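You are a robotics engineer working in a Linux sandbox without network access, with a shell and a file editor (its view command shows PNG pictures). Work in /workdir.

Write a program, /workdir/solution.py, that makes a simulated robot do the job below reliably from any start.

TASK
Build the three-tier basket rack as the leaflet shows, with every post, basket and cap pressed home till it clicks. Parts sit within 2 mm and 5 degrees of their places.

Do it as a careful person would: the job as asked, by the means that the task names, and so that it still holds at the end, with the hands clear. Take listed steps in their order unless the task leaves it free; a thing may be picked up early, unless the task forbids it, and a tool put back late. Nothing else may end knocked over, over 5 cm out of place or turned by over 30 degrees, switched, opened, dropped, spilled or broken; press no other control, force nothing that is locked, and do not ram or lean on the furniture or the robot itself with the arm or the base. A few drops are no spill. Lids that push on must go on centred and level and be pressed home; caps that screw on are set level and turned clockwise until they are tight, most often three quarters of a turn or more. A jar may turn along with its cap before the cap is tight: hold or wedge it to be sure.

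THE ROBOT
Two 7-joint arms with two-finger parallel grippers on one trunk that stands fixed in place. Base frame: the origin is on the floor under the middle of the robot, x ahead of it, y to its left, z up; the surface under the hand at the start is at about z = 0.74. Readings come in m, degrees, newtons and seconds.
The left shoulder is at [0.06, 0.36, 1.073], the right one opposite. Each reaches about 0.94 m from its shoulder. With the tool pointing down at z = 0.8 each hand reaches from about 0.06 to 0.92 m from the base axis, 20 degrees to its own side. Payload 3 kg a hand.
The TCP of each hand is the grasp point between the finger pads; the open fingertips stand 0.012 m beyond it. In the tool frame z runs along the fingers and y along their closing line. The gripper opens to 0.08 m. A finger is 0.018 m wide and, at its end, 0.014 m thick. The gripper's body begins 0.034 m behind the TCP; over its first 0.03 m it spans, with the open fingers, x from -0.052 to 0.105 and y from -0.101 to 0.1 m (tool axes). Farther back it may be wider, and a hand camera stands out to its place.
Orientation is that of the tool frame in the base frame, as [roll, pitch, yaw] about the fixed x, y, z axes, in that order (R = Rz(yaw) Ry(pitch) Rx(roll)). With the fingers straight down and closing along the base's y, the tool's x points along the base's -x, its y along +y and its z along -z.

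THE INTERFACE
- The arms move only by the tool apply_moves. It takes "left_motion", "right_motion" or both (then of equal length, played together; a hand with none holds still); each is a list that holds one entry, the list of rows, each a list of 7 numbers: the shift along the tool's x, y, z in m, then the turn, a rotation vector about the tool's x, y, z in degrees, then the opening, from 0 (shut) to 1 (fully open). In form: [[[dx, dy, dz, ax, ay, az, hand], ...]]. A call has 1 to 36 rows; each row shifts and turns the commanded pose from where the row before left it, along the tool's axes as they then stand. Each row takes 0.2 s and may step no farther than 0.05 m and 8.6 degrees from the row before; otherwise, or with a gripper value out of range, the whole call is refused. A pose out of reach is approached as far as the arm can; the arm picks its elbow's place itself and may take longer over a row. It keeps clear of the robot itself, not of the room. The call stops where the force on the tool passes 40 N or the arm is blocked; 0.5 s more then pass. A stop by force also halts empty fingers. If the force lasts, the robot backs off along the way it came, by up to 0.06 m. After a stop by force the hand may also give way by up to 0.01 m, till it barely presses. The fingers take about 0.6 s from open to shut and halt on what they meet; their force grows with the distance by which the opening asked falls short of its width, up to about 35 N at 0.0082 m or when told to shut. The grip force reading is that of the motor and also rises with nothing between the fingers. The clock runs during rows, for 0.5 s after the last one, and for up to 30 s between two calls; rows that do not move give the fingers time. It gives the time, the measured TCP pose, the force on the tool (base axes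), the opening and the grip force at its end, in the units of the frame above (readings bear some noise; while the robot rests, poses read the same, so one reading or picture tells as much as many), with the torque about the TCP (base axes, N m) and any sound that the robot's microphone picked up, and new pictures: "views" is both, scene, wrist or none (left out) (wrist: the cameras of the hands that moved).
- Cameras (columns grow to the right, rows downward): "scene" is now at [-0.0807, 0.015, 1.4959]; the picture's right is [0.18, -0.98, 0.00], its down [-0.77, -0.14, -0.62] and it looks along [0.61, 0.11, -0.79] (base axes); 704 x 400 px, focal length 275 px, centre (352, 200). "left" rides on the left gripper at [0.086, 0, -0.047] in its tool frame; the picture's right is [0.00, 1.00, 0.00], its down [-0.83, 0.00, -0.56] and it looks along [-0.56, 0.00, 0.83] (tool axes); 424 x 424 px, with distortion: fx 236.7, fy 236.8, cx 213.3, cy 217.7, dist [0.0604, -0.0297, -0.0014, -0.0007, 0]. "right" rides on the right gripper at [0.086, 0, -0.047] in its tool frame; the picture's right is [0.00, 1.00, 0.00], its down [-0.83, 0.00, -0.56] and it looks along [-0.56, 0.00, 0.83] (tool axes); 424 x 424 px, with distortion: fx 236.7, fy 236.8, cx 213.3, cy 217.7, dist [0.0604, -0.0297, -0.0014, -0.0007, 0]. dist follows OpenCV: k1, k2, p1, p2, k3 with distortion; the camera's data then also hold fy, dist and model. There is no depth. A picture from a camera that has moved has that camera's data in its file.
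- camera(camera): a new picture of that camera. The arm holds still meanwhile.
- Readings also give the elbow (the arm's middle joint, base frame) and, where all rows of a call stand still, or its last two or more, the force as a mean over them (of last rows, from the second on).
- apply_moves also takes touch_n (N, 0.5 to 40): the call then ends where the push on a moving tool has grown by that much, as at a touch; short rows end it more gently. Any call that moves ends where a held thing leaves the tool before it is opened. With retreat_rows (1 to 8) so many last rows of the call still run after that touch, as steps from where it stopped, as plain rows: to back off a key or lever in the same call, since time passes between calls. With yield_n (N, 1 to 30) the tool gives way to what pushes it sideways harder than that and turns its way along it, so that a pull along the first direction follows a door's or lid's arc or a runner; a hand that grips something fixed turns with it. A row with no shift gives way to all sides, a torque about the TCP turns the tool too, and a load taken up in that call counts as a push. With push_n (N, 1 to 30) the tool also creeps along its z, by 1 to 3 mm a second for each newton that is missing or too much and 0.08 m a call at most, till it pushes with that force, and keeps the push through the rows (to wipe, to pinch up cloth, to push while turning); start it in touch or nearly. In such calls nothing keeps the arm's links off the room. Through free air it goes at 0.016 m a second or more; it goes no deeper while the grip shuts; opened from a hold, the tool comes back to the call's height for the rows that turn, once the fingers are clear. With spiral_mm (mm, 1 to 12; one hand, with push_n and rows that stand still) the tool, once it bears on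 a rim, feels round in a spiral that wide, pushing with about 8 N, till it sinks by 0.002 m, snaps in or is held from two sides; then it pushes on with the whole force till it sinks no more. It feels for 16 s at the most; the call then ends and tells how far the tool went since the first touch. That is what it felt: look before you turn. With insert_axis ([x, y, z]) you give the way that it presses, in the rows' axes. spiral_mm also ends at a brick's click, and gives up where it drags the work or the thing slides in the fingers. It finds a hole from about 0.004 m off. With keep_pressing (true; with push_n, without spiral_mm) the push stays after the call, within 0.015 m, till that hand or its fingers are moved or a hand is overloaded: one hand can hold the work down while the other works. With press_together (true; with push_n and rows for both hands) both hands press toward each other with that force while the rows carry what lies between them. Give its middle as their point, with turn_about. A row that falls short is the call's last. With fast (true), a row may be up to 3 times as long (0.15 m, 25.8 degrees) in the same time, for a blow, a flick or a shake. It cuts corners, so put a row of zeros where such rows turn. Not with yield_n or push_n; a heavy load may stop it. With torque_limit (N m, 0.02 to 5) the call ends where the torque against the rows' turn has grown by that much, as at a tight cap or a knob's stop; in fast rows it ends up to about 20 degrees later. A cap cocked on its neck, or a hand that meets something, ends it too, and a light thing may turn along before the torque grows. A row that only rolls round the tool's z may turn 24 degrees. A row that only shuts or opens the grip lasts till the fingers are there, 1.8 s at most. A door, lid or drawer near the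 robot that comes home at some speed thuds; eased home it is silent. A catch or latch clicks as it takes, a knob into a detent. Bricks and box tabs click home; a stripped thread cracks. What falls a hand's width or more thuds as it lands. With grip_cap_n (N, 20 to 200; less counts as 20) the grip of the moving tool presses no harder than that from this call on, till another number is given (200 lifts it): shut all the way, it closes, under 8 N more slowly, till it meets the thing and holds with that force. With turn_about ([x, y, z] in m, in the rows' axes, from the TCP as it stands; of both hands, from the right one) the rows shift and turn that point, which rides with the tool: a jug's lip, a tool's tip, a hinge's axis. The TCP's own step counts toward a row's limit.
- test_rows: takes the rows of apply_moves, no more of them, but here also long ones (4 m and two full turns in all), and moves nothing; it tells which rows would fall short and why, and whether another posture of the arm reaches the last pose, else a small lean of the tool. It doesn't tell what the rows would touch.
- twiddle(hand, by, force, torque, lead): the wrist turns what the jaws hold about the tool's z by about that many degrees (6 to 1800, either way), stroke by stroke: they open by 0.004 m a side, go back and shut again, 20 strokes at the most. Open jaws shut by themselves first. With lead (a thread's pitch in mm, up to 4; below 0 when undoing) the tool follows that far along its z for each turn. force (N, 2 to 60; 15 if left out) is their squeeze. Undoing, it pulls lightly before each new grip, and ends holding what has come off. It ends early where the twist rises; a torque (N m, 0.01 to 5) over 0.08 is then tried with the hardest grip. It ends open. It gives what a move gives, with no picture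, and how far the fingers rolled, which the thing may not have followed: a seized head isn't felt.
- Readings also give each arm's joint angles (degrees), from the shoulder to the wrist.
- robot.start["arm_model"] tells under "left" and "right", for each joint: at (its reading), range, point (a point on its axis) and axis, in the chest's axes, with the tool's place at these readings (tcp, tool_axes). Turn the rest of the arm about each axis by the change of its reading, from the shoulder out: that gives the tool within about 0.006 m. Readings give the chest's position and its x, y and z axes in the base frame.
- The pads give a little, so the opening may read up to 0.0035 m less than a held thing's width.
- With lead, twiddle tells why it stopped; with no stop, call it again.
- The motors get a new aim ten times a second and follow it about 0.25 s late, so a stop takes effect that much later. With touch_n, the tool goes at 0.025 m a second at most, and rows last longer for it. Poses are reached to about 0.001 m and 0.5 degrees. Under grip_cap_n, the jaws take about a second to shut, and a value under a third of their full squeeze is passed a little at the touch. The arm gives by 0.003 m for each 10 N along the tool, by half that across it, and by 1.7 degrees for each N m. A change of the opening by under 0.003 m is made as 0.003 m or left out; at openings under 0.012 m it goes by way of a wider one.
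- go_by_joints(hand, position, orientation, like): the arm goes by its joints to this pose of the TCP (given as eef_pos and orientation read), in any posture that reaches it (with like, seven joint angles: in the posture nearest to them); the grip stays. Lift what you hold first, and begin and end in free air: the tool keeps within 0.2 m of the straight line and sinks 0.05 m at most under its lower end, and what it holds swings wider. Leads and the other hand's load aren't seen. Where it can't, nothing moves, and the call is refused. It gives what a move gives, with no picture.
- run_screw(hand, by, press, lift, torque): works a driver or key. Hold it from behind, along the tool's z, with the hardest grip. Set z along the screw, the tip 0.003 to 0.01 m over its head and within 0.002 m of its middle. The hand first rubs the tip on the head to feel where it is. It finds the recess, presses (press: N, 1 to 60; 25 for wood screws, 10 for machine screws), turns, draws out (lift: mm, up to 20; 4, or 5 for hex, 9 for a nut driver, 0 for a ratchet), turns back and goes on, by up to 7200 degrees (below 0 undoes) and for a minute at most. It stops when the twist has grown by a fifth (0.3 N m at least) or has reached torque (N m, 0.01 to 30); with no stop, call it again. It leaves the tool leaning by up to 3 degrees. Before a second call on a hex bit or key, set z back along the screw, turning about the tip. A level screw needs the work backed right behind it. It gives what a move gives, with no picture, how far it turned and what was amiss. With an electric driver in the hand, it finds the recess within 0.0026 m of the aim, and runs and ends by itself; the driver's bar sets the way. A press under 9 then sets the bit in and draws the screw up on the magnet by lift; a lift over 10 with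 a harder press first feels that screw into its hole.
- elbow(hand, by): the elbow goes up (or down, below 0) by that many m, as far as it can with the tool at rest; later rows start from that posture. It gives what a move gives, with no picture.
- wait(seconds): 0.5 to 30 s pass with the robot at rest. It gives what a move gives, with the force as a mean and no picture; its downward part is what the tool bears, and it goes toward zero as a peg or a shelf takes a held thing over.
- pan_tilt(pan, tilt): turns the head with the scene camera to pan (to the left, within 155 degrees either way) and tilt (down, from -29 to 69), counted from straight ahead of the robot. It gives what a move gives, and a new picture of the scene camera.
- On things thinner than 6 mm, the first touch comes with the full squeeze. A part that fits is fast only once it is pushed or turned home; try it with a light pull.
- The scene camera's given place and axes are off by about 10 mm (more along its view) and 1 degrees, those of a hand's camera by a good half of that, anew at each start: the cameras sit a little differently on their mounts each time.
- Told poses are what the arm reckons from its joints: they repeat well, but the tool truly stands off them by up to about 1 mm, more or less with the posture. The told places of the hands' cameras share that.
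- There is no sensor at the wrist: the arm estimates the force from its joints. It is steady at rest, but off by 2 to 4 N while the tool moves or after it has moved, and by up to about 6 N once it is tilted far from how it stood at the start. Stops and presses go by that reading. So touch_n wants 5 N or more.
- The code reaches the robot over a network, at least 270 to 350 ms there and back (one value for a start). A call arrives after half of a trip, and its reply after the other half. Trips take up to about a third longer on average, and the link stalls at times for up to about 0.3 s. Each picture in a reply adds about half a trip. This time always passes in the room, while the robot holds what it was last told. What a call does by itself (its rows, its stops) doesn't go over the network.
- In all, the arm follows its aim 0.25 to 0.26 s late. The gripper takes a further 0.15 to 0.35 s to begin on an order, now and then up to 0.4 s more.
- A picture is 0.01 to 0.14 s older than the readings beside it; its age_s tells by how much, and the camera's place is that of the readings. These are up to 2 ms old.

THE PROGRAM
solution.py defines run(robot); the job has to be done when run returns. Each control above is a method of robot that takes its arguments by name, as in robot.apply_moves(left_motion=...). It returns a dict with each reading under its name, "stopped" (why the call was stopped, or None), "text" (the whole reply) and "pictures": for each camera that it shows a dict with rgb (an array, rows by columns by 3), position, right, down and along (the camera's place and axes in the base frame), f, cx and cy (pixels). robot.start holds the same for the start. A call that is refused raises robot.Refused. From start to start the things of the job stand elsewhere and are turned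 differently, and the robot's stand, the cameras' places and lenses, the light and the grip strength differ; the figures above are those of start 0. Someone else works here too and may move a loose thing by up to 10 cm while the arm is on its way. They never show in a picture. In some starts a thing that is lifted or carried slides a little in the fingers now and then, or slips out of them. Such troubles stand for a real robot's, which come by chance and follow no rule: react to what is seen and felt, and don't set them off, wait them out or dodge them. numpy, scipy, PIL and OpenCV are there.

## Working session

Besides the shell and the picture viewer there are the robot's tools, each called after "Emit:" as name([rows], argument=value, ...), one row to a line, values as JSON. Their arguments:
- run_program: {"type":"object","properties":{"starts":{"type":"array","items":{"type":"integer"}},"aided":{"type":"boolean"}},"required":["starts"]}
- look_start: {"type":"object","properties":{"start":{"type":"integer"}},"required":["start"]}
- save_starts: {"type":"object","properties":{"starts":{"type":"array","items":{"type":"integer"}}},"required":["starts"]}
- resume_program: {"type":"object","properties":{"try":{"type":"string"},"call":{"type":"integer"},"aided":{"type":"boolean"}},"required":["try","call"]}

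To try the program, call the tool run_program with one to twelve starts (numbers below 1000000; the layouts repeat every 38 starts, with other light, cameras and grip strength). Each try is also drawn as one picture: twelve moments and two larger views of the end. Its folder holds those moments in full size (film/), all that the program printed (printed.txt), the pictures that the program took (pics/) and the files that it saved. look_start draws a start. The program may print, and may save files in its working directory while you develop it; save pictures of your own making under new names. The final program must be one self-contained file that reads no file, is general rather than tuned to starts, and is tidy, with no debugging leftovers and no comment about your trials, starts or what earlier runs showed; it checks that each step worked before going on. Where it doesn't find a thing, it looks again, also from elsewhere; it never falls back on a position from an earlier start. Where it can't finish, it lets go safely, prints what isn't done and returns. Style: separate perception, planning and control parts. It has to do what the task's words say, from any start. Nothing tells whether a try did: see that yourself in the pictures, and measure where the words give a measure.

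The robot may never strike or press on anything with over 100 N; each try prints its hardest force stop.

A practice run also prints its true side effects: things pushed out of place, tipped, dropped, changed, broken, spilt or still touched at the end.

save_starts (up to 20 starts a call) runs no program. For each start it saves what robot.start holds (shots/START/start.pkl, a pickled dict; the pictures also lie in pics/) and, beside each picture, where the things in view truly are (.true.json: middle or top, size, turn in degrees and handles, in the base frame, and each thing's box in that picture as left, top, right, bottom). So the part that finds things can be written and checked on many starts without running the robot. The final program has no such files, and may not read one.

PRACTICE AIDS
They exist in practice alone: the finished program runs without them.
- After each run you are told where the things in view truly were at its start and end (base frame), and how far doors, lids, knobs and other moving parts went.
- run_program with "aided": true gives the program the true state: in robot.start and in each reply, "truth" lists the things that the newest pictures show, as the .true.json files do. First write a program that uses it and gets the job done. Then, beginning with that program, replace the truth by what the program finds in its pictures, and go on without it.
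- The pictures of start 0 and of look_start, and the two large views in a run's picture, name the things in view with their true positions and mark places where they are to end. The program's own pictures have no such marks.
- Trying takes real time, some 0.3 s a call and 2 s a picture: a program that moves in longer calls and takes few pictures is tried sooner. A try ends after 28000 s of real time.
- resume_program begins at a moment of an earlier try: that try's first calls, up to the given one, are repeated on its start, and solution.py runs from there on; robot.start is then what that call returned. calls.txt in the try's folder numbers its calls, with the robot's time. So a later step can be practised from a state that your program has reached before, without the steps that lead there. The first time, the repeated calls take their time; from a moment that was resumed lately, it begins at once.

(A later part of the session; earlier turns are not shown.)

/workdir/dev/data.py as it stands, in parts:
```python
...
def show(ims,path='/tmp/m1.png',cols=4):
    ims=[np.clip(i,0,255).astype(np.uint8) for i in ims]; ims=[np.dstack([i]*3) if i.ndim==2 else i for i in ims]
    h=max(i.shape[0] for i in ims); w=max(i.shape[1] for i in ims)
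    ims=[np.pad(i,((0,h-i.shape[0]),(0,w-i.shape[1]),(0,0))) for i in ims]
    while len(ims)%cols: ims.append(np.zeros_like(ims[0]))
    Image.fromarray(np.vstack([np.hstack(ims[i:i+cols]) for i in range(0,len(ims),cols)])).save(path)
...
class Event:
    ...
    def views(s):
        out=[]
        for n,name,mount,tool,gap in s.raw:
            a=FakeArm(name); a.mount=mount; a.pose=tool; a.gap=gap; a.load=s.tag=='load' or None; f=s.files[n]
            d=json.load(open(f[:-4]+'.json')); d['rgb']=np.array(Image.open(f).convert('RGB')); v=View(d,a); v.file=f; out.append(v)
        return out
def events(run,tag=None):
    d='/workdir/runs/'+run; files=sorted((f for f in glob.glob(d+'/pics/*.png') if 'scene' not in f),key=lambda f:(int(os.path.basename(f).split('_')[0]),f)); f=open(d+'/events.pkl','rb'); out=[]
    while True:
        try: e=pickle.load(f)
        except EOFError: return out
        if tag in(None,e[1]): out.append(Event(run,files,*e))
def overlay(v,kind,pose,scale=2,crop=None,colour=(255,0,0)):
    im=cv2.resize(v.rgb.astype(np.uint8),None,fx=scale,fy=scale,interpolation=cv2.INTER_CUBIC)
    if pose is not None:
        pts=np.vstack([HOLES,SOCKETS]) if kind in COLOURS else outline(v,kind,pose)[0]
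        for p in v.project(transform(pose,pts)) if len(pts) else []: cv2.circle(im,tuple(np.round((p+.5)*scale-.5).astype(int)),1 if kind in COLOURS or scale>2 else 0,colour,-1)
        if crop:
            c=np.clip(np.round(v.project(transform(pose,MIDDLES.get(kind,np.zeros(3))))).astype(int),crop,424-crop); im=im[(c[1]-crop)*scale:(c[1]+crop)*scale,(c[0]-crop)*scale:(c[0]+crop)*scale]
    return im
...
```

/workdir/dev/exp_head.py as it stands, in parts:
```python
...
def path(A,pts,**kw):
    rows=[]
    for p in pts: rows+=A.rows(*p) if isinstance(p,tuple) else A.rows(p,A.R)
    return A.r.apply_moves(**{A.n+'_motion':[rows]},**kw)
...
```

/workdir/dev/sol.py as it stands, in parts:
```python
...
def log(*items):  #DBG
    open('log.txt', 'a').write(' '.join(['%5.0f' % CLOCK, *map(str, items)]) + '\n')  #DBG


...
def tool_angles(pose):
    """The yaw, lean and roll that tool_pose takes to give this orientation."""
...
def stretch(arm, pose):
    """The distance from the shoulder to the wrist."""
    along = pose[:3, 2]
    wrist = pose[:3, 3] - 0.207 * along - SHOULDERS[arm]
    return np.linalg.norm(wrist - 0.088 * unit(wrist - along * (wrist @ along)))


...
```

Emit:
run_program(starts=[76,78,79,81,84,85,88,91,96,106])

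```text
start 76: the program ran to its end; ended at 2115 s after 1015 calls; force stops 0; side effects: none; picture: runs/034_start76/film.png
truly, at the start (base frame, m): footed blue basket middle [0.523, 0.118, 0.767], turned 6.0 degrees; white basket divider middle [0.436, 0.405, 0.774], turned -90.0 degrees; white basket divider middle [0.447, -0.202, 0.774], turned -91.0 degrees; pink basket middle [0.614, 0.348, 0.772], turned 96.0 degrees; yellow basket middle [0.666, -0.257, 0.772], turned 142.0 degrees; grey post middle [0.494, 0.495, 0.793], turned 90.0 degrees; grey post middle [0.494, 0.435, 0.793], turned 90.0 degrees; grey post middle [0.494, 0.375, 0.793], turned 90.0 degrees; grey post middle [0.494, 0.315, 0.793], turned 90.0 degrees; grey post middle [0.507, -0.113, 0.793], turned 89.0 degrees; grey post middle [0.505, -0.173, 0.793], turned 89.0 degrees; grey post middle [0.504, -0.233, 0.793], turned 89.0 degrees; grey post middle [0.503, -0.293, 0.793], turned 89.0 degrees; grey dome cap middle [0.465, 0.575, 0.752], turned -82.0 degrees; grey dome cap middle [0.385, 0.494, 0.752], turned -176.0 degrees; grey dome cap middle [0.389, -0.022, 0.752], turned -16.0 degrees
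truly, at the end (base frame, m): footed blue basket middle [0.65, 0.075, 0.767], turned -89.0 degrees; white basket divider middle [0.436, 0.405, 0.774], turned -90.0 degrees; white basket divider middle [0.447, -0.202, 0.774], turned -91.0 degrees; pink basket middle [0.65, 0.075, 0.859], turned -89.0 degrees; yellow basket middle [0.666, -0.257, 0.772], turned 142.0 degrees; grey post middle [0.669, 0.022, 0.848], turned 131.0 degrees; grey post middle [0.699, -0.06, 0.749], turned 85.0 degrees; grey post middle [0.807, 0.235, 0.749], turned -171.0 degrees; grey post middle [0.714, -0.028, 0.914], turned 89.0 degrees; grey post middle [0.714, -0.028, 0.826], turned 154.0 degrees; grey post middle [0.59, -0.03, 0.826], turned 154.0 degrees; grey post middle [0.587, 0.178, 0.826], turned 70.0 degrees; grey dome cap middle [0.465, 0.575, 0.752], turned -82.0 degrees; grey dome cap middle [0.385, 0.494, 0.752], turned -176.0 degrees; grey dome cap middle [0.389, -0.022, 0.752], turned -16.0 degrees; grey dome cap middle [0.393, -0.186, 0.752], turned -84.0 degrees
Trying again: the right arm met something on its way.
Trying again: the post slipped out of the fingers.
Trying again: the post slipped out of the fingers.
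solution.py:2245: UserWarning: Gimbal lock detected. Setting third angle to zero since it is not possible to uniquely determine all angles.
  taker.move(take @ frame((0, 0, -0.035)))
solution.py:2255: UserWarning: Gimbal lock detected. Setting third angle to zero since it is not possible to uniquely determine all angles.
  arm.move(arm.aim @ frame((0, 0, -0.12)))
Trying again: the post slipped out of the fingers.
Trying again: the post slipped out of the fingers.
Trying again: the post slipped out of the fingers.
Trying again: the post is not where it was.
Trying again: the post cannot be grasped.
Trying again: the post cannot be grasped.
Not done: post, post, post, yellow, cap, cap, cap, cap, divider, divider.

start 78: the program ran to its end; ended at 2425 s after 1264 calls; force stops 0; side effects: none; picture: runs/034_start78/film.png
truly, at the start (base frame, m): footed blue basket middle [0.631, 0.067, 0.767], turned 98.0 degrees; white basket divider middle [0.417, 0.363, 0.774], turned -89.0 degrees; white basket divider middle [0.444, -0.239, 0.774], turned -95.0 degrees; pink basket middle [0.631, 0.358, 0.772], turned 8.0 degrees; yellow basket middle [0.641, -0.249, 0.772], turned -106.0 degrees; grey post middle [0.474, 0.455, 0.793], turned 91.0 degrees; grey post middle [0.475, 0.395, 0.793], turned 91.0 degrees; grey post middle [0.476, 0.335, 0.793], turned 91.0 degrees; grey post middle [0.477, 0.275, 0.793], turned 91.0 degrees; grey post middle [0.509, -0.154, 0.793], turned 85.0 degrees; grey post middle [0.504, -0.214, 0.793], turned 85.0 degrees; grey post middle [0.499, -0.274, 0.793], turned 85.0 degrees; grey post middle [0.494, -0.334, 0.793], turned 85.0 degrees; grey dome cap middle [0.563, 0.488, 0.761], turned -100.0 degrees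; grey dome cap middle [0.436, 0.275, 0.761], turned 38.0 degrees; grey dome cap middle [0.412, 0.01, 0.752], turned 20.0 degrees
truly, at the end (base frame, m): footed blue basket middle [0.584, 0.063, 0.767], turned 90.0 degrees; white basket divider middle [0.417, 0.364, 0.774], turned -89.0 degrees; white basket divider middle [0.444, -0.239, 0.774], turned -95.0 degrees; pink basket middle [0.584, 0.063, 0.859], turned -90.0 degrees; yellow basket middle [0.641, -0.249, 0.772], turned -106.0 degrees; grey post middle [0.647, 0.167, 0.914], turned 71.0 degrees; grey post middle [0.523, 0.167, 0.826], turned 26.0 degrees; grey post middle [0.51, -0.45, 0.748], turned -60.0 degrees; grey post middle [0.645, -0.041, 0.826], turned 76.0 degrees; grey post middle [0.504, -0.214, 0.793], turned 85.0 degrees; grey post middle [0.499, -0.274, 0.793], turned 85.0 degrees; grey post middle [0.521, -0.041, 0.826], turned 76.0 degrees; grey dome cap middle [0.563, 0.488, 0.761], turned -100.0 degrees; grey dome cap middle [0.436, 0.275, 0.761], turned 38.0 degrees; grey dome cap middle [0.412, 0.01, 0.752], turned 20.0 degrees; grey dome cap middle [0.452, -0.333, 0.761], turned 21.0 degrees
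Trying again: the post slipped out of the fingers.
Not done: post, post, post, yellow, cap, cap, cap, cap, divider, divider.

start 79: the program ran to its end; ended at 1762 s after 864 calls; force stops 0; side effects: none; picture: runs/034_start79/film.png
truly, at the start (base frame, m): footed blue basket middle [0.628, 0.102, 0.767], turned -128.0 degrees; white basket divider middle [0.43, 0.401, 0.774], turned -89.0 degrees; white basket divider middle [0.451, -0.203, 0.774], turned -95.0 degrees; pink basket middle [0.667, 0.437, 0.772], turned 29.0 degrees; yellow basket middle [0.669, -0.201, 0.772], turned 162.0 degrees; grey post middle [0.487, 0.492, 0.793], turned 91.0 degrees; grey post middle [0.488, 0.432, 0.793], turned 91.0 degrees; grey post middle [0.489, 0.372, 0.793], turned 91.0 degrees; grey post middle [0.49, 0.312, 0.793], turned 91.0 degrees; grey post middle [0.518, -0.119, 0.793], turned 85.0 degrees; grey post middle [0.512, -0.178, 0.793], turned 85.0 degrees; grey post middle [0.506, -0.238, 0.793], turned 85.0 degrees; grey post middle [0.501, -0.298, 0.793], turned 85.0 degrees; grey dome cap middle [0.402, 0.555, 0.752], turned -13.0 degrees; grey dome cap middle [0.416, 0.278, 0.761], turned 132.0 degrees; grey dome cap middle [0.453, 0.089, 0.752], turned -161.0 degrees
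truly, at the end (base frame, m): footed blue basket middle [0.617, 0.1, 0.767], turned 89.0 degrees; white basket divider middle [0.43, 0.401, 0.774], turned -89.0 degrees; white basket divider middle [0.451, -0.203, 0.774], turned -95.0 degrees; pink basket middle [0.617, 0.1, 0.859], turned 89.0 degrees; yellow basket middle [0.675, -0.194, 0.772], turned 161.0 degrees; grey post middle [0.68, 0.204, 0.914], turned 115.0 degrees; grey post middle [0.556, 0.205, 0.914], turned 70.0 degrees; grey post middle [0.744, -0.125, 0.753], turned 131.0 degrees; grey post middle [0.556, 0.205, 0.826], turned -32.0 degrees; grey post middle [0.51, -0.037, 0.749], turned -138.0 degrees; grey post middle [0.554, -0.003, 0.826], turned 103.0 degrees; grey post middle [0.678, -0.004, 0.826], turned 73.0 degrees; grey dome cap middle [0.402, 0.555, 0.752], turned -13.0 degrees; grey dome cap middle [0.416, 0.278, 0.761], turned 132.0 degrees; grey dome cap middle [0.596, -0.33, 0.761], turned -107.0 degrees; grey dome cap middle [0.432, -0.325, 0.761], turned 101.0 degrees
Trying again: the post slipped out of the fingers.
Trying again: the post slipped out of the fingers.
Trying again: the post slipped out of the fingers.
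Trying again: the cap slipped out of the fingers.
Trying again: the post slipped out of the fingers.
Trying again: the post slipped out of the fingers.
Trying again: the post does not stay in place.
Trying again: the post cannot be grasped.
Trying again: the post does not stay in place.
Not done: post, post, yellow, cap, cap, cap, cap, divider, divider.

start 81: the program ran to its end; ended at 1561 s after 778 calls; force stops 0; side effects: none; picture: runs/034_start81/film.png
truly, at the start (base frame, m): footed blue basket middle [0.736, 0.105, 0.767], turned 4.0 degrees; white basket divider middle [0.521, 0.358, 0.774], turned -85.0 degrees; white basket divider middle [0.534, -0.26, 0.774], turned -90.0 degrees; pink basket middle [0.766, 0.369, 0.772], turned -160.0 degrees; yellow basket middle [0.755, -0.245, 0.772], turned -38.0 degrees; grey post middle [0.571, 0.452, 0.793], turned 95.0 degrees; grey post middle [0.576, 0.393, 0.793], turned 95.0 degrees; grey post middle [0.581, 0.333, 0.793], turned 95.0 degrees; grey post middle [0.586, 0.273, 0.793], turned 95.0 degrees; grey post middle [0.593, -0.17, 0.793], turned 90.0 degrees; grey post middle [0.592, -0.23, 0.793], turned 90.0 degrees; grey post middle [0.592, -0.29, 0.793], turned 90.0 degrees; grey post middle [0.592, -0.35, 0.793], turned 90.0 degrees; grey dome cap middle [0.49, 0.394, 0.761], turned 81.0 degrees; grey dome cap middle [0.576, 0.493, 0.761], turned -144.0 degrees; grey dome cap middle [0.511, -0.109, 0.752], turned -71.0 degrees
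truly, at the end (base frame, m): footed blue basket middle [0.554, 0.046, 0.767], turned -90.0 degrees; white basket divider middle [0.521, 0.358, 0.774], turned -85.0 degrees; white basket divider middle [0.534, -0.26, 0.774], turned -90.0 degrees; pink basket middle [0.554, 0.046, 0.859], turned 90.0 degrees; yellow basket middle [0.755, -0.245, 0.772], turned -38.0 degrees; grey post middle [0.492, 0.15, 0.826], turned 104.0 degrees; grey post middle [0.492, 0.15, 0.914], turned 75.0 degrees; grey post middle [0.616, 0.15, 0.914], turned 105.0 degrees; grey post middle [0.616, -0.058, 0.826], turned 109.0 degrees; grey post middle [0.512, -0.155, 0.757], turned -178.0 degrees; grey post middle [0.616, -0.058, 0.914], turned 110.0 degrees; grey post middle [0.492, -0.058, 0.826], turned 110.0 degrees; grey dome cap middle [0.49, 0.394, 0.761], turned 81.0 degrees; grey dome cap middle [0.576, 0.493, 0.761], turned -144.0 degrees; grey dome cap middle [0.559, -0.19, 0.761], turned -55.0 degrees; grey dome cap middle [0.586, -0.389, 0.761], turned -100.0 degrees
Trying again: the cap slipped out of the fingers.
Trying again: the post slipped out of the fingers.
Trying again: the post is not where it was.
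Trying again: no post was found.
Trying again: the post is not where it was.
Trying again: no post was found.
Trying again: the post slipped out of the fingers.
Trying again: the post cannot be grasped.
Trying again: the post cannot be grasped.
Not done: post, yellow, cap, cap, cap, cap, divider, divider.

start 84: the program ran to its end; ended at 2140 s after 1049 calls; force stops 0; side effects: none; picture: runs/034_start84/film.png
truly, at the start (base frame, m): footed blue basket middle [0.678, -0.066, 0.767], turned -22.0 degrees; white basket divider middle [0.509, 0.257, 0.774], turned -98.0 degrees; white basket divider middle [0.466, -0.36, 0.774], turned -87.0 degrees; pink basket middle [0.691, 0.203, 0.772], turned 85.0 degrees; yellow basket middle [0.715, -0.398, 0.772], turned 166.0 degrees; grey post middle [0.579, 0.338, 0.793], turned 82.0 degrees; grey post middle [0.57, 0.278, 0.793], turned 82.0 degrees; grey post middle [0.562, 0.219, 0.793], turned 82.0 degrees; grey post middle [0.553, 0.16, 0.793], turned 82.0 degrees; grey post middle [0.519, -0.267, 0.793], turned 93.0 degrees; grey post middle [0.522, -0.327, 0.793], turned 93.0 degrees; grey post middle [0.525, -0.386, 0.793], turned 93.0 degrees; grey post middle [0.528, -0.446, 0.793], turned 93.0 degrees; grey dome cap middle [0.432, 0.255, 0.752], turned 148.0 degrees; grey dome cap middle [0.471, 0.193, 0.761], turned -76.0 degrees; grey dome cap middle [0.509, -0.077, 0.752], turned 117.0 degrees
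truly, at the end (base frame, m): footed blue basket middle [0.669, -0.07, 0.767], turned -89.0 degrees; white basket divider middle [0.509, 0.257, 0.774], turned -98.0 degrees; white basket divider middle [0.466, -0.36, 0.774], turned -87.0 degrees; pink basket middle [0.669, -0.07, 0.859], turned 91.0 degrees; yellow basket middle [0.715, -0.398, 0.772], turned 166.0 degrees; grey post middle [0.658, 0.062, 0.749], turned 84.0 degrees; grey post middle [0.605, 0.033, 0.826], turned 33.0 degrees; grey post middle [0.729, 0.035, 0.826], turned 32.0 degrees; grey post middle [0.636, -0.174, 0.891], turned -120.0 degrees; grey post middle [0.732, -0.173, 0.826], turned 144.0 degrees; grey post middle [0.679, -0.269, 0.758], turned 46.0 degrees; grey post middle [0.732, -0.173, 0.914], turned 114.0 degrees; grey post middle [0.608, -0.175, 0.826], turned 144.0 degrees; grey dome cap middle [0.432, 0.255, 0.752], turned 148.0 degrees; grey dome cap middle [0.471, 0.192, 0.761], turned -76.0 degrees; grey dome cap middle [0.5, -0.119, 0.751], turned 150.0 degrees
Trying again: the cap slipped out of the fingers.
Trying again: the post slipped out of the fingers.
Trying again: the post slipped out of the fingers.
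Trying again: the post slipped out of the fingers.
Trying again: the post slipped out of the fingers.
Trying again: the post cannot be grasped.
Trying again: the post cannot be grasped.
Trying again: the post cannot be grasped.
Trying again: the post cannot be grasped.
Not done: post, post, post, yellow, cap, cap, cap, cap, divider, divider.

start 85: the program ran to its end; ended at 1281 s after 646 calls; force stops 0; side effects: none; picture: runs/034_start85/film.png
truly, at the start (base frame, m): footed blue basket middle [0.693, -0.01, 0.767], turned -86.0 degrees; white basket divider middle [0.527, 0.309, 0.774], turned -99.0 degrees; white basket divider middle [0.532, -0.305, 0.774], turned -90.0 degrees; pink basket middle [0.748, 0.302, 0.772], turned -74.0 degrees; yellow basket middle [0.789, -0.312, 0.772], turned -167.0 degrees; grey post middle [0.598, 0.389, 0.793], turned 81.0 degrees; grey post middle [0.589, 0.33, 0.793], turned 81.0 degrees; grey post middle [0.58, 0.27, 0.793], turned 81.0 degrees; grey post middle [0.571, 0.211, 0.793], turned 81.0 degrees; grey post middle [0.59, -0.215, 0.793], turned 90.0 degrees; grey post middle [0.59, -0.275, 0.793], turned 90.0 degrees; grey post middle [0.59, -0.335, 0.793], turned 90.0 degrees; grey post middle [0.59, -0.395, 0.793], turned 90.0 degrees; grey dome cap middle [0.597, 0.422, 0.761], turned 77.0 degrees; grey dome cap middle [0.496, 0.178, 0.761], turned 66.0 degrees; grey dome cap middle [0.513, -0.04, 0.752], turned -41.0 degrees
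truly, at the end (base frame, m): footed blue basket middle [0.69, 0.003, 0.767], turned -91.0 degrees; white basket divider middle [0.527, 0.309, 0.774], turned -99.0 degrees; white basket divider middle [0.532, -0.305, 0.774], turned -90.0 degrees; pink basket middle [0.748, 0.302, 0.772], turned -74.0 degrees; yellow basket middle [0.789, -0.312, 0.772], turned -167.0 degrees; grey post middle [0.598, 0.389, 0.793], turned 81.0 degrees; grey post middle [0.623, 0.221, 0.758], turned 25.0 degrees; grey post middle [0.754, 0.106, 0.826], turned 44.0 degrees; grey post middle [0.696, 0.201, 0.758], turned 58.0 degrees; grey post middle [0.795, -0.235, 0.756], turned -56.0 degrees; grey post middle [0.59, -0.275, 0.793], turned 90.0 degrees; grey post middle [0.59, -0.335, 0.793], turned 90.0 degrees; grey post middle [0.59, -0.395, 0.793], turned 90.0 degrees; grey dome cap middle [0.597, 0.422, 0.761], turned 77.0 degrees; grey dome cap middle [0.496, 0.178, 0.761], turned 66.0 degrees; grey dome cap middle [0.513, -0.04, 0.752], turned -41.0 degrees
Trying again: the post slipped out of the fingers.
Trying again: the post slipped out of the fingers.
Trying again: the post is not where it was.
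Trying again: the post is not where it was.
Trying again: the post is not where it was.
Trying again: the post is not where it was.
Trying again: the post slipped out of the fingers.
Trying again: the post is not where it was.
Trying again: the post slipped out of the fingers.
Not done: post, post, post, pink, post, post, post, post, yellow, cap, cap, cap, cap, divider, divider.

start 88: the program ran to its end; ended at 1459 s after 693 calls; force stops 0; side effects: none; picture: runs/034_start88/film.png
truly, at the start (base frame, m): footed blue basket middle [0.527, 0.063, 0.767], turned -20.0 degrees; white basket divider middle [0.443, 0.345, 0.774], turned -89.0 degrees; white basket divider middle [0.448, -0.231, 0.774], turned -85.0 degrees; pink basket middle [0.66, 0.346, 0.772], turned -19.0 degrees; yellow basket middle [0.683, -0.263, 0.772], turned -176.0 degrees; grey post middle [0.5, 0.436, 0.793], turned 91.0 degrees; grey post middle [0.501, 0.376, 0.793], turned 91.0 degrees; grey post middle [0.502, 0.316, 0.793], turned 91.0 degrees; grey post middle [0.502, 0.256, 0.793], turned 91.0 degrees; grey post middle [0.498, -0.136, 0.793], turned 95.0 degrees; grey post middle [0.503, -0.196, 0.793], turned 95.0 degrees; grey post middle [0.508, -0.256, 0.793], turned 95.0 degrees; grey post middle [0.513, -0.316, 0.793], turned 95.0 degrees; grey dome cap middle [0.387, 0.272, 0.752], turned -89.0 degrees; grey dome cap middle [0.388, 0.353, 0.752], turned -107.0 degrees; grey dome cap middle [0.463, -0.127, 0.761], turned 95.0 degrees
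truly, at the end (base frame, m): footed blue basket middle [0.632, 0.055, 0.767], turned 90.0 degrees; white basket divider middle [0.443, 0.345, 0.774], turned -89.0 degrees; white basket divider middle [0.448, -0.231, 0.774], turned -85.0 degrees; pink basket middle [0.632, 0.055, 0.859], turned -90.0 degrees; yellow basket middle [0.683, -0.263, 0.772], turned -176.0 degrees; grey post middle [0.571, 0.159, 0.826], turned 84.0 degrees; grey post middle [0.569, -0.049, 0.914], turned 29.0 degrees; grey post middle [0.695, 0.158, 0.914], turned 71.0 degrees; grey post middle [0.648, -0.152, 0.758], turned -81.0 degrees; grey post middle [0.693, -0.05, 0.826], turned 144.0 degrees; grey post middle [0.569, -0.049, 0.826], turned 145.0 degrees; grey post middle [0.693, -0.05, 0.914], turned 142.0 degrees; grey dome cap middle [0.387, 0.272, 0.752], turned -89.0 degrees; grey dome cap middle [0.388, 0.353, 0.752], turned -107.0 degrees; grey dome cap middle [0.463, -0.127, 0.761], turned 95.0 degrees; grey dome cap middle [0.426, -0.329, 0.761], turned -140.0 degrees
Trying again: the post slipped out of the fingers.
Trying again: the post slipped out of the fingers.
Trying again: the post slipped out of the fingers.
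Trying again: the post slipped out of the fingers.
Trying again: the post cannot be grasped.
Trying again: the post cannot be grasped.
Trying again: the post cannot be grasped.
Trying again: the post cannot be grasped.
Trying again: the post cannot be grasped.
Not done: post, yellow, cap, cap, cap, cap, divider, divider.

start 91: the program ran to its end; ended at 2018 s after 970 calls; force stops 0; side effects: none; picture: runs/034_start91/film.png
truly, at the start (base frame, m): footed blue basket middle [0.654, 0.1, 0.767], turned 179.0 degrees; white basket divider middle [0.53, 0.361, 0.774], turned -86.0 degrees; white basket divider middle [0.545, -0.264, 0.774], turned -90.0 degrees; pink basket middle [0.737, 0.376, 0.772], turned -90.0 degrees; yellow basket middle [0.806, -0.294, 0.772], turned 157.0 degrees; grey post middle [0.582, 0.455, 0.793], turned 94.0 degrees; grey post middle [0.586, 0.395, 0.793], turned 94.0 degrees; grey post middle [0.59, 0.335, 0.793], turned 94.0 degrees; grey post middle [0.595, 0.275, 0.793], turned 94.0 degrees; grey post middle [0.603, -0.174, 0.793], turned 90.0 degrees; grey post middle [0.603, -0.234, 0.793], turned 90.0 degrees; grey post middle [0.604, -0.294, 0.793], turned 90.0 degrees; grey post middle [0.604, -0.354, 0.793], turned 90.0 degrees; grey dome cap middle [0.516, 0.492, 0.761], turned -92.0 degrees; grey dome cap middle [0.509, 0.28, 0.761], turned -170.0 degrees; grey dome cap middle [0.552, -0.02, 0.752], turned -7.0 degrees
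truly, at the end (base frame, m): footed blue basket middle [0.555, 0.051, 0.767], turned 91.0 degrees; white basket divider middle [0.53, 0.361, 0.774], turned -86.0 degrees; white basket divider middle [0.545, -0.264, 0.774], turned -90.0 degrees; pink basket middle [0.555, 0.051, 0.859], turned 91.0 degrees; yellow basket middle [0.806, -0.294, 0.772], turned 157.0 degrees; grey post middle [0.616, 0.156, 0.914], turned 75.0 degrees; grey post middle [0.492, 0.154, 0.826], turned 105.0 degrees; grey post middle [0.618, -0.052, 0.914], turned -104.0 degrees; grey post middle [0.618, -0.052, 0.826], turned 156.0 degrees; grey post middle [0.471, -0.151, 0.749], turned 155.0 degrees; grey post middle [0.494, -0.054, 0.826], turned 142.0 degrees; grey post middle [0.574, -0.275, 0.793], turned 104.0 degrees; grey dome cap middle [0.516, 0.492, 0.761], turned -92.0 degrees; grey dome cap middle [0.509, 0.28, 0.761], turned -170.0 degrees; grey dome cap middle [0.64, -0.273, 0.761], turned 47.0 degrees; grey dome cap middle [0.485, -0.236, 0.752], turned -75.0 degrees
Trying again: the cap slipped out of the fingers.
Trying again: the post slipped out of the fingers.
Trying again: the post slipped out of the fingers.
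Trying again: something lies where the post was to stand.
Trying again: the post slipped out of the fingers.
Trying again: the post is not where it was.
Trying again: the post slipped out of the fingers.
Trying again: the post cannot be grasped.
Trying again: the post cannot be grasped.
Not done: post, post, yellow, cap, cap, cap, cap, divider, divider.

start 96: the program ran to its end; ended at 2444 s after 1296 calls; force stops 0; side effects: none; picture: runs/034_start96/film.png
truly, at the start (base frame, m): footed blue basket middle [0.778, -0.002, 0.767], turned 99.0 degrees; white basket divider middle [0.605, 0.299, 0.774], turned -90.0 degrees; white basket divider middle [0.571, -0.297, 0.774], turned -93.0 degrees; pink basket middle [0.837, 0.295, 0.772], turned -98.0 degrees; yellow basket middle [0.808, -0.321, 0.772], turned -51.0 degrees; grey post middle [0.663, 0.389, 0.793], turned 90.0 degrees; grey post middle [0.663, 0.329, 0.793], turned 90.0 degrees; grey post middle [0.663, 0.269, 0.793], turned 90.0 degrees; grey post middle [0.664, 0.209, 0.793], turned 90.0 degrees; grey post middle [0.635, -0.21, 0.793], turned 87.0 degrees; grey post middle [0.631, -0.27, 0.793], turned 87.0 degrees; grey post middle [0.628, -0.33, 0.793], turned 87.0 degrees; grey post middle [0.624, -0.39, 0.793], turned 87.0 degrees; grey dome cap middle [0.588, 0.426, 0.761], turned 11.0 degrees; grey dome cap middle [0.637, 0.17, 0.761], turned 32.0 degrees; grey dome cap middle [0.537, -0.104, 0.752], turned 55.0 degrees
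truly, at the end (base frame, m): footed blue basket middle [0.602, 0.006, 0.767], turned 89.0 degrees; white basket divider middle [0.606, 0.299, 0.774], turned -90.0 degrees; white basket divider middle [0.571, -0.297, 0.774], turned -93.0 degrees; pink basket middle [0.602, 0.006, 0.859], turned -91.0 degrees; yellow basket middle [0.808, -0.321, 0.772], turned -51.0 degrees; grey post middle [0.764, 0.361, 0.757], turned 30.0 degrees; grey post middle [0.644, 0.348, 0.757], turned 1.0 degrees; grey post middle [0.541, 0.111, 0.826], turned 69.0 degrees; grey post middle [0.663, -0.098, 0.826], turned 76.0 degrees; grey post middle [0.539, -0.097, 0.826], turned 76.0 degrees; grey post middle [0.628, -0.33, 0.793], turned 87.0 degrees; grey post middle [0.624, -0.39, 0.793], turned 87.0 degrees; grey dome cap middle [0.589, 0.426, 0.761], turned 11.0 degrees; grey dome cap middle [0.661, 0.48, 0.752], turned -148.0 degrees; grey dome cap middle [0.691, -0.464, 0.752], turned 56.0 degrees; grey dome cap middle [0.535, -0.398, 0.761], turned 121.0 degrees
Trying again: the post slipped out of the fingers.
Trying again: the post slipped out of the fingers.
Not done: post, post, post, post, yellow, cap, cap, cap, cap, divider, divider.

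start 106: the program ran to its end; ended at 2613 s after 1265 calls; force stops 0; side effects: rack post on the floor; picture: runs/034_start106/film.png
truly, at the start (base frame, m): footed blue basket middle [0.754, 0.008, 0.767], turned 78.0 degrees; white basket divider middle [0.632, 0.305, 0.774], turned -90.0 degrees; white basket divider middle [0.643, -0.3, 0.774], turned -94.0 degrees; pink basket middle [0.874, 0.275, 0.772], turned 13.0 degrees; yellow basket middle [0.851, -0.348, 0.772], turned -2.0 degrees; grey post middle [0.69, 0.395, 0.793], turned 90.0 degrees; grey post middle [0.69, 0.335, 0.793], turned 90.0 degrees; grey post middle [0.69, 0.275, 0.793], turned 90.0 degrees; grey post middle [0.69, 0.215, 0.793], turned 90.0 degrees; grey post middle [0.708, -0.215, 0.793], turned 86.0 degrees; grey post middle [0.703, -0.275, 0.793], turned 86.0 degrees; grey post middle [0.699, -0.334, 0.793], turned 86.0 degrees; grey post middle [0.695, -0.394, 0.793], turned 86.0 degrees; grey dome cap middle [0.606, 0.484, 0.752], turned 35.0 degrees; grey dome cap middle [0.632, 0.2, 0.761], turned 90.0 degrees; grey dome cap middle [0.621, -0.037, 0.752], turned 43.0 degrees
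truly, at the end (base frame, m): footed blue basket middle [0.647, -0.007, 0.767], turned 89.0 degrees; white basket divider middle [0.632, 0.305, 0.774], turned -90.0 degrees; white basket divider middle [0.643, -0.3, 0.774], turned -94.0 degrees; pink basket middle [0.647, -0.007, 0.859], turned 89.0 degrees; yellow basket middle [0.851, -0.348, 0.772], turned -2.0 degrees; grey post middle [0.586, 0.098, 0.826], turned 70.0 degrees; grey post middle [0.71, 0.097, 0.914], turned 175.0 degrees; grey post middle [0.586, 0.098, 0.914], turned 70.0 degrees; grey post middle [0.71, 0.097, 0.826], turned 114.0 degrees; grey post middle [0.708, -0.111, 0.826], turned 76.0 degrees; grey post middle [0.584, -0.11, 0.826], turned 113.0 degrees; grey post middle [0.708, -0.111, 0.914], turned 105.0 degrees; grey dome cap middle [0.606, 0.484, 0.752], turned 35.0 degrees; grey dome cap middle [0.632, 0.2, 0.761], turned 90.0 degrees; grey dome cap middle [0.692, -0.496, 0.752], turned 103.0 degrees; grey dome cap middle [0.794, -0.482, 0.752], turned -1.0 degrees
Trying again: the post slipped out of the fingers.
Trying again: the post slipped out of the fingers.
Trying again: the post slipped out of the fingers.
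Trying again: the post slipped out of the fingers.
Trying again: no post was found.
Trying again: no post was found.
Trying again: no post was found.
Trying again: no post was found.
Trying again: no post was found.
Not done: post, yellow, cap, cap, cap, cap, divider, divider.
```

```bash
cd /workdir/dev; cat > digest.py <<'EOF'
import sys,glob,re
for d in sorted(x for p in sys.argv[1:] for x in glob.glob(f'/workdir/runs/{p}*')):
    T=[l[14:].strip().rstrip('.') for l in open(d+'/printed.txt') if l.startswith('Trying')]; out=[]; k=0; on=False
    for l in open(d+'/log.txt'):
        t=l[:5].strip(); s=l[6:].strip()
        if s.startswith('INJECT'): out.append(f"\n {t} DROP{re.sub(' +',' ',s[7:])}"); on=True
        elif 'held thing left' in s: out.append(f'\n {t} REAL'); on=True
        elif s=='TROUBLE':
            if 'slipped' not in T[k] or not on: out.append(f'!{t}:'+T[k].replace('the ','')[:28]); on=True
            k+=1
        elif not on: continue
        elif s.startswith('spot ') and ('None' in s or 'cap' not in s or abs(float(s.split('|')[1].split()[0]))+abs(float(s.split('|')[1].split()[1]))>20): out.append('-' if 'None' in s else s.split("'")[1]+'@'+','.join(str(round(float(x))) for x in s.split("'")[3][1:].split()[:3]))
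        elif s.startswith('grasp'): out.append('g:'+s.split()[1][0]+s.split()[2][0])
        elif s.startswith('put aside'): out.append('aside')
        elif s.startswith('hand over'): out.append('HO')
        elif s.startswith(('shift','roll')): out.append(s.split()[0].upper())
        elif 'snap' in s: out.append('SNAP'); on=False
    s=' '.join(out); s=re.sub(r'((?:g:\w\w aside ){2})(?:g:\w\w aside )+',r'\1... ',s); print(d.split('/')[-1],'\n'.join(x[:230] for x in s.split('\n')))
EOF
python3 digest.py 034
```

```text
034_start106 
 311 DROP[ 0.588 -0.111 0.898] cap@794,-481,764 - - - - - - g:rf 
 674 DROP[ 0.647 -0.27 0.927] cap@794,-481,764 - - - - - - - - - g:rf 
 1043 DROP[ 0.667 -0.269 0.91 ] cap@794,-481,764 - - - - - - - - - - - - g:rf SNAP 
 1550 DROP[0.708 0.132 0.986] cap@794,-481,764 g:lf SNAP !1852:no post was found cap@794,-481,764 !2034:no post was found cap@794,-482,764 !2232:no post was found cap@794,-482,764 !2424:no post was found cap@794,-481,764 !2606:no 
034_start76 !132:right arm met something on i cap@464,574,764 g:rf g:rf 
 264 DROP[ 0.576 -0.085 0.88 ] post@503,-115,770 cap@464,574,764 g:lf 
 381 DROP[0.713 0.18 0.897] post@502,-116,770 post@601,313,759 cap@464,574,764 g:ls aside g:lh HO 
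 556 DROP[ 0.691 -0.04 0.896] post@503,-116,770 post@654,-54,749 cap@464,574,763 g:lf 
 680 DROP[0.713 0.18 0.898] post@503,-116,770 post@655,-53,748 cap@464,574,763 g:lf 
 980 DROP[0.689 0.208 0.896] post@502,-116,770 post@654,-54,750 cap@464,574,763 - g:lf SNAP !1381:post is not where it was post@472,230,748 post@654,-54,749 cap@464,575,763 g:rf SNAP !1861:post cannot be grasped post@702,52,849 po
034_start78 
 402 DROP[0.509 0.224 0.987] post@511,-49,749 g:rs aside g:rs aside ... g:rs aside
034_start79 
 233 DROP[ 0.678 -0.005 0.899] post@622,-61,749 g:rs aside 
 359 REAL post@503,-366,759 g:rh HO SNAP 
 699 DROP[ 0.631 -0.055 0.896] post@569,-46,749 g:rf aside 
 819 DROP[ 0.612 -0.376 0.812] post@568,-46,749 g:rf SNAP 
 1086 DROP[0.584 0.286 0.926] post@532,332,758 post@569,-46,750 g:lh HO 
 1249 DROP[ 0.63 -0.041 0.988] post@540,-70,750 post@783,-119,747 g:rs g:rs g:rs g:rs !1404:post does not stay in place post@540,-70,749 post@786,-118,748 g:lf SNAP !1587:post cannot be grasped post@540,-70,750 post@786,-118,747 g
034_start81 
 154 DROP[ 0.609 -0.265 0.888] g:rf g:lf SNAP 
 536 DROP[ 0.608 -0.125 0.956] g:rf !640:post is not where it was - g:rf SNAP !872:no post was found g:rf !975:post is not where it was - - !1220:no post was found g:rf 
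 1322 REAL post@511,-112,758 !1434:post cannot be grasped post@511,-112,757 !1554:post cannot be grasped
034_start84 
 144 DROP[ 0.614 -0.158 0.842] cap@527,-188,746 cap@526,-566,751 g:rf g:lf 
 288 DROP[0.682 0.07 0.897] cap@526,-187,747 cap@526,-566,751 - - - - - - - - - - - - - - - g:rs aside g:lf SNAP 
 960 DROP[0.669 0.156 0.881] cap@492,-124,746 cap@527,-566,750 post@621,-160,898 g:lf 
 1083 DROP[0.731 0.036 0.986] cap@491,-124,746 cap@526,-566,751 post@702,56,748 - - - - - - - - - - post@861,-34,747 g:rf 
 1405 DROP[ 0.708 -0.193 0.986] cap@492,-124,746 post@647,-238,760 cap@526,-566,751 post@701,56,748 post@621,-162,896 g:rf SNAP !1580:post cannot be grasped cap@492,-124,746 cap@526,-566,750 post@701,57,749 post@647,-240,762 post@
034_start85 
 182 DROP[0.727 0.122 0.896] post@660,226,756 g:rf 
 295 DROP[ 0.751 -0.102 0.897] post@659,226,757 post@753,-248,767 g:rh !426:post is not where it was post@659,226,756 post@753,-248,768 g:rh !545:post is not where it was post@659,226,757 post@753,-249,767 g:rh !662:post is not wh
 904 DROP[0.653 0.201 0.897] post@660,226,756 - - post@753,-248,767 g:rh !1109:post is not where it was post@659,226,757 post@750,-237,777 g:lf SNAP 
 1272 DROP[0.62 0.17 0.898]
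034_start88 
 245 DROP[ 0.665 -0.06 0.895] post@604,-159,760 g:lf 
 370 DROP[0.562 0.198 0.894] post@604,-159,758 g:lf SNAP 
 525 DROP[ 0.564 -0.241 0.918] post@604,-160,758 g:rf SNAP 
 791 DROP[0.692 0.158 0.986] post@604,-160,758 post@686,256,756 g:lf SNAP !945:post cannot be grasped post@687,257,757 post@604,-160,758 g:lh HO SNAP !1139:post cannot be grasped post@603,-159,758 !1238:post cannot be grasped post
034_start91 
 161 DROP[ 0.662 -0.337 0.866] cap@645,-271,770 g:rf g:lf 
 313 DROP[0.619 0.158 0.9 ] post@631,225,749 cap@646,-271,770 g:rf SNAP 
 529 DROP[ 0.543 -0.186 0.911] post@632,225,749 cap@646,-271,770 - - - - - - - - - - - g:rf SNAP !1095:something lies where post wa aside 
 1097 DROP[0.708 0.439 0.786] cap@635,-272,770 post@663,364,759 g:rf !1206:post is not where it was post@664,363,757 - g:lh HO SNAP 
 1565 DROP[ 0.494 -0.055 0.986] post@491,-110,749 !1784:post cannot be grasped post@490,-110,749 !2011:post cannot be grasped
034_start96 
 317 DROP[0.611 0.237 0.941] post@645,304,757 g:lf SNAP 
 535 DROP[0.666 0.111 0.985] post@705,127,758 post@645,304,757 g:ls aside g:ls aside ... g:ls aside
```

```bash
cd /workdir/dev; ./lg 034_start76 118 136 'fits|spots|posts' | cut -c1-220; ./lg 034_start81 536 660 'fits|elbow' | cut -c1-200;  ./lg 034_start85 395 430 'elbow' | cut -c1-220; cat > /tmp/b.py <<'EOF'
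from data import *
ims=[]
for run in sorted(os.path.basename(d) for d in glob.glob('/workdir/runs/034*')):
    for e in events(run,'locate'):
        if e.result is None:
            t=cv2.resize(overlay(e.views[0],e.part.kind,e.part.pose,2),(400,400),interpolation=cv2.INTER_AREA); cv2.putText(t,f'{run[9:]} {e.clock:.0f}',(4,18),0,.6,(255,255,255),2); ims.append(t)
show(ims[:12],cols=4)
EOF
./py -W ignore /tmp/b.py
```

```text
118 spot [ 0.39 024 0.74 ] ('cap', '(389.3 -20.5 740.3 | 0.1 -1.2 0)')
129 spot [ 0.393 -0.186 0.74 ] ('cap', '(393.9 -184.2 740.3 | -0.3 -0.8 0)')
132 STOP stopped in row 8 (right hand): the arm was blocked; the commanded pose is now the measured one (400.9 -287.2 1032.4
132 TEXT ['the right forearm leant on something, up to 26 N', 'stops so far: 1']
132 TROUBLE
135 STOP stopped in row 3 (right hand): the arm was blocked (forearm on something outside); the commanded pose is now the mea
135 TEXT ['the right forearm leant on something, up to 82 N', 'hardest press of base, trunk or arm so far: 82 N', 'stops so f
536 fit post right
536 INJECT [ 0.608 -0.125 0.956]
540 STOP injected drop (607.7 -124.8 955.9 | -179.8 0 174.9) 0
540 TROUBLE
576 posts [0.31, 0.26, 0.56, 0.56, 0.18, 0.1]
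576 spots [0.99, 0.98, 0.97, 0.97]
576 survey {'post': 2, 'cap': 0, 'divider': 2, 'blue': 0, 'pink': 0, 'yellow': 1} table 0.74 edge 0.44999999999999996
591 spot [0.579 0.495 0.74 ] ('cap', '(576.0 493.7 750.5 | 0.2 -0.7 0)')
604 spot [ 0.561 -0.192 0.749] ('cap', '(559.3 -190.7 749.5 | 0.2 0 0)')
620 spot [0.489 0.396 0.749] ('cap', '(489.8 394.2 750.3 | 0.1 -0.5 0)')
633 spot [ 0.588 -0.39 0.74 ] ('cap', '(586.0 -390.5 750.3 | -0.9 -0.5 0)')
633 stock {'post': 2, 'cap': 4, 'divider': 2, 'blue': 0, 'pink': 0, 'yellow': 1}
633 pick post (601.0 -148.0 749.0 | 0 0 0)
633 grasp right fit 0.9 [75. 0. 0.] 0.21
640 locate post (601.0 -148.0 749.0 | 0 0 0) -> False
640 TROUBLE
404 fallen fits post [(0.58, 118, 55), (0.44, 99, 74), (0.42, 64, 83), (0.67, 129, -61), (0.48, 62, -124), (0.56, 82, -107),
404 spot [0.498 0.177 0.74 ] ('cap', '(496.5 178.9 749.7 | 0.1 -0.1 0)')
422 fallen fits post [(1.68, 103, 19), (1.63, 101, 20), (1.56, 113, 12), (1.61, 99, 21), (1.48, 78, -160), (1.43, 81, -158),
422 spot [ 0.825 -0.228 0.74 ] ('post', '(753.2 -248.0 767.2 | 102.9 -0.2 109.0)')
422 stock {'post': 8, 'cap': 4, 'divider': 2, 'blue': 0, 'pink': 1, 'yellow': 1}
422 pick post (753.2 -248.0 767.2 | 102.9 -0.2 109.0)
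422 grasp right hand over 11.42 [19. 0. 0.] 056
426 locate post (753.2 -248.0 767.2 | 102.9 -0.2 109.0) -> False
426 TROUBLE
```

View /tmp/m1.png

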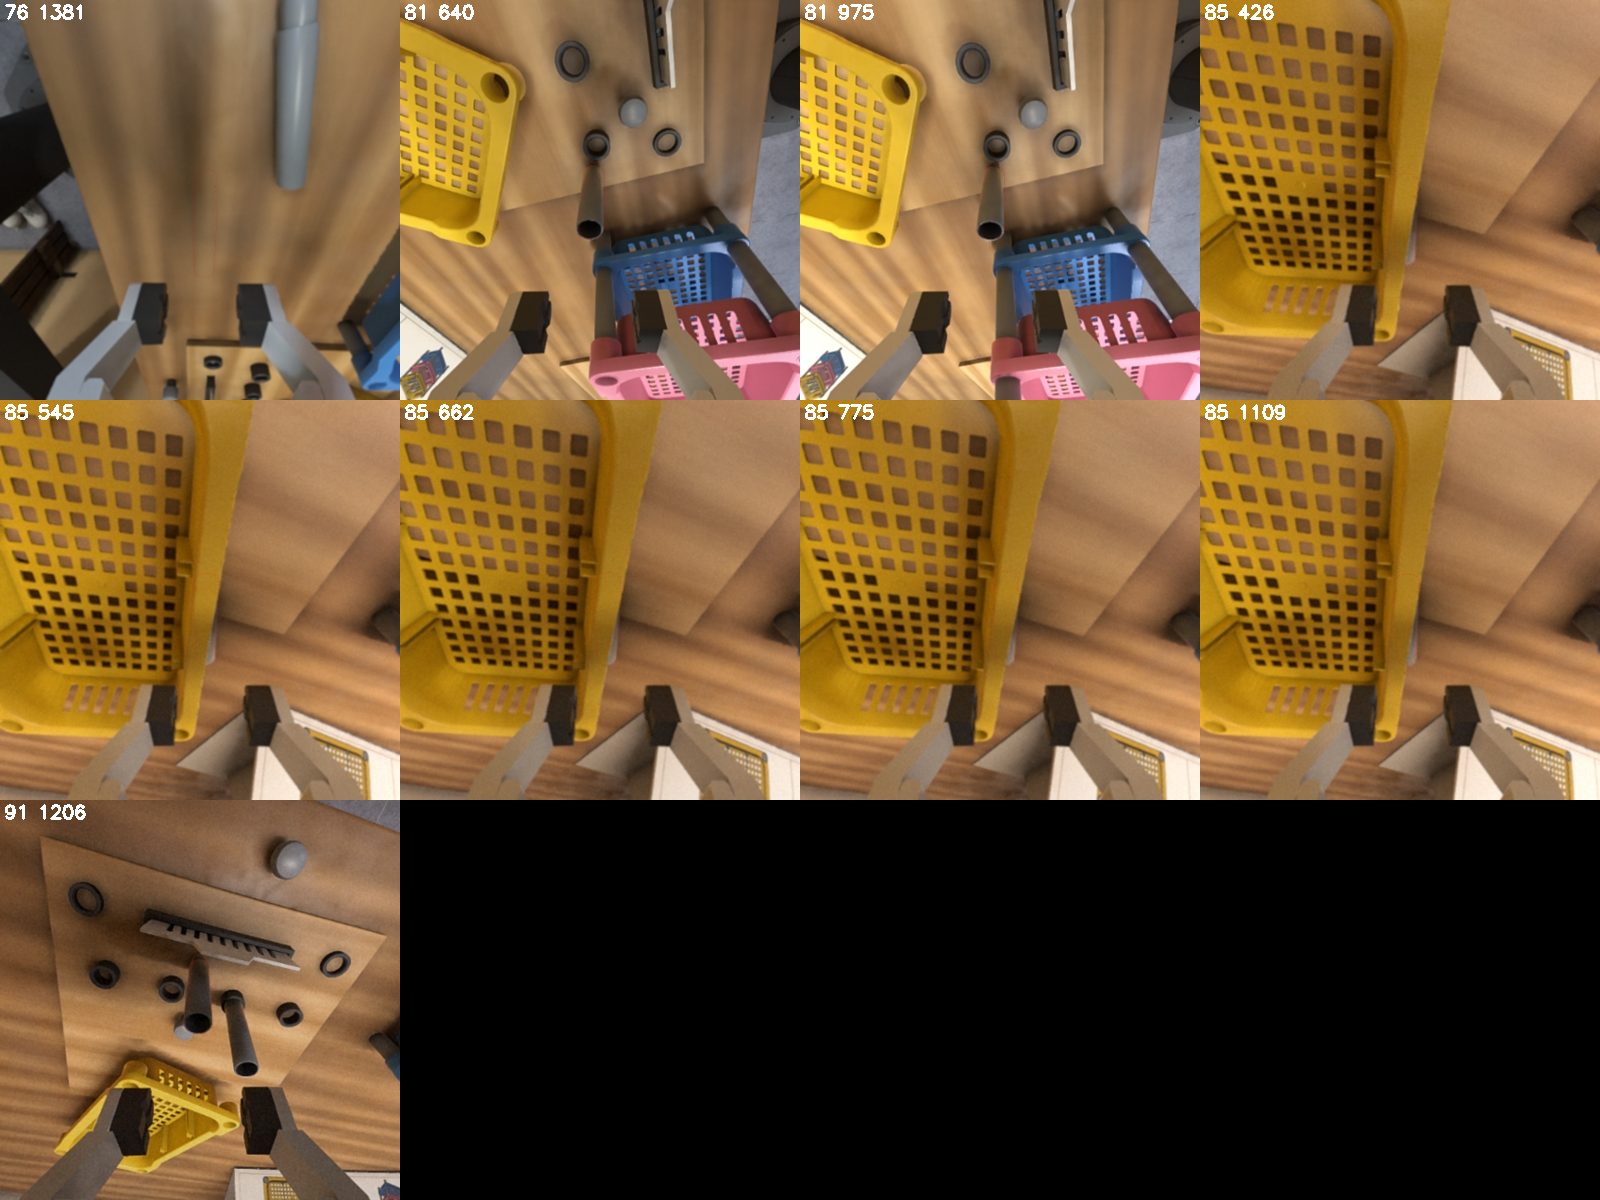

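```bash
cd /workdir/dev; grep -n "" ../runs/034_start76/calls.txt | awk -F'[ :]+' '{print}' | sed -n '58,75p' | cut -c1-200; ./lg 034_start76 100 150 'fits|spots|posts' | grep -i "elbow\|off\|untw" | cut -c1-200; grep -c "leant" ../runs/0[23]*/log.txt | grep -v ":0"; cat > /tmp/b.py <<'EOF'
from data import *
for e in events('034_start76','spot')[:4]:
    for n,name,mount,tool,gap in e.raw: print(e.clock,name,tool[:3,3],tool_angles(tool).round(),round(stretch(name,tool),3))
print(e.world.middle)
EOF
./py -W ignore /tmp/b.py; grep -h "elbow" ../runs/034*/log.txt | awk '{print $3,$4,$6}' | sort -k2 -n | awk '{a[NR]=$0} END{print NR; for(i=1;i<=6;i++)print a[i]; for(i=NR-14;i<=NR;i++)print a[i]}' | tr '\n' ';'
```

```text
58:58 102.7 s apply_moves
59:59 103.0 s camera
60:60 106.6 s apply_moves
61:61 107.0 s camera
62:62 110.6 s apply_moves
63:63 114.7 s apply_moves
64:64 115.1 s camera
65:65 118.3 s apply_moves
66:66 118.7 s camera
67:67 122.4 s apply_moves
68:68 122.8 s camera
69:69 126.4 s apply_moves
70:70 127.7 s elbow
71:71 128.9 s elbow
72:72 129.3 s camera
73:73 132.4 s apply_moves
74:74 135.2 s apply_moves
75:75 137.1 s apply_moves
137 untwist right [-124.3, 51.4, 137.2, 143.0, -32.7, 81.3, 31.5]
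../runs/020_start0/log.txt:5
../runs/034_start76/log.txt:3
106.6 left [0.3766 0.516  0.8413] [-60.   0.  -0.] 0.266
106.6 left [0.367  0.4988 0.841 ] [ 0.  0. -0.] 0.251
118.3 right [ 0.3753 -0.0103  0.8425] [-40.  -0.  -0.] 0.383
118.3 right [ 0.3714 -0.0313  0.8411] [20. -0. -0.] 0.365
128.9 right [ 0.3774 -0.1735  0.8412] [-40.   0.  -0.] 0.281
128.9 right [ 0.3737 -0.1925  0.841 ] [20.  0. -0.] 0.269
183.3 right [ 0.3789 -0.1767  0.8418] [-40.  -0.   0.] 0.281
183.3 right [ 0.3732 -0.1961  0.8418] [20.  0. -0.] 0.267
[0.4395 0.105  0.7485]
467;right -0.17 -0.07;right -0.13 -0.05;left 0.05 0.05;left 0.05 0.05;left 0.05 0.05;left 0.05 0.05;right 0.13 0.09;left 0.14 0.04;left 0.14 0.04;left 0.14 0.05;left 0.14 0.05;left 0.14 0.06;right 0.14 0.01;left 0.15 0.07;left 0.16 0.0;left 0.16 0.03;left 0.16 0.04;left 0.16 0.05;right 0.18 0.08;right 0.19 0.0;right 0.22 0.06;
```

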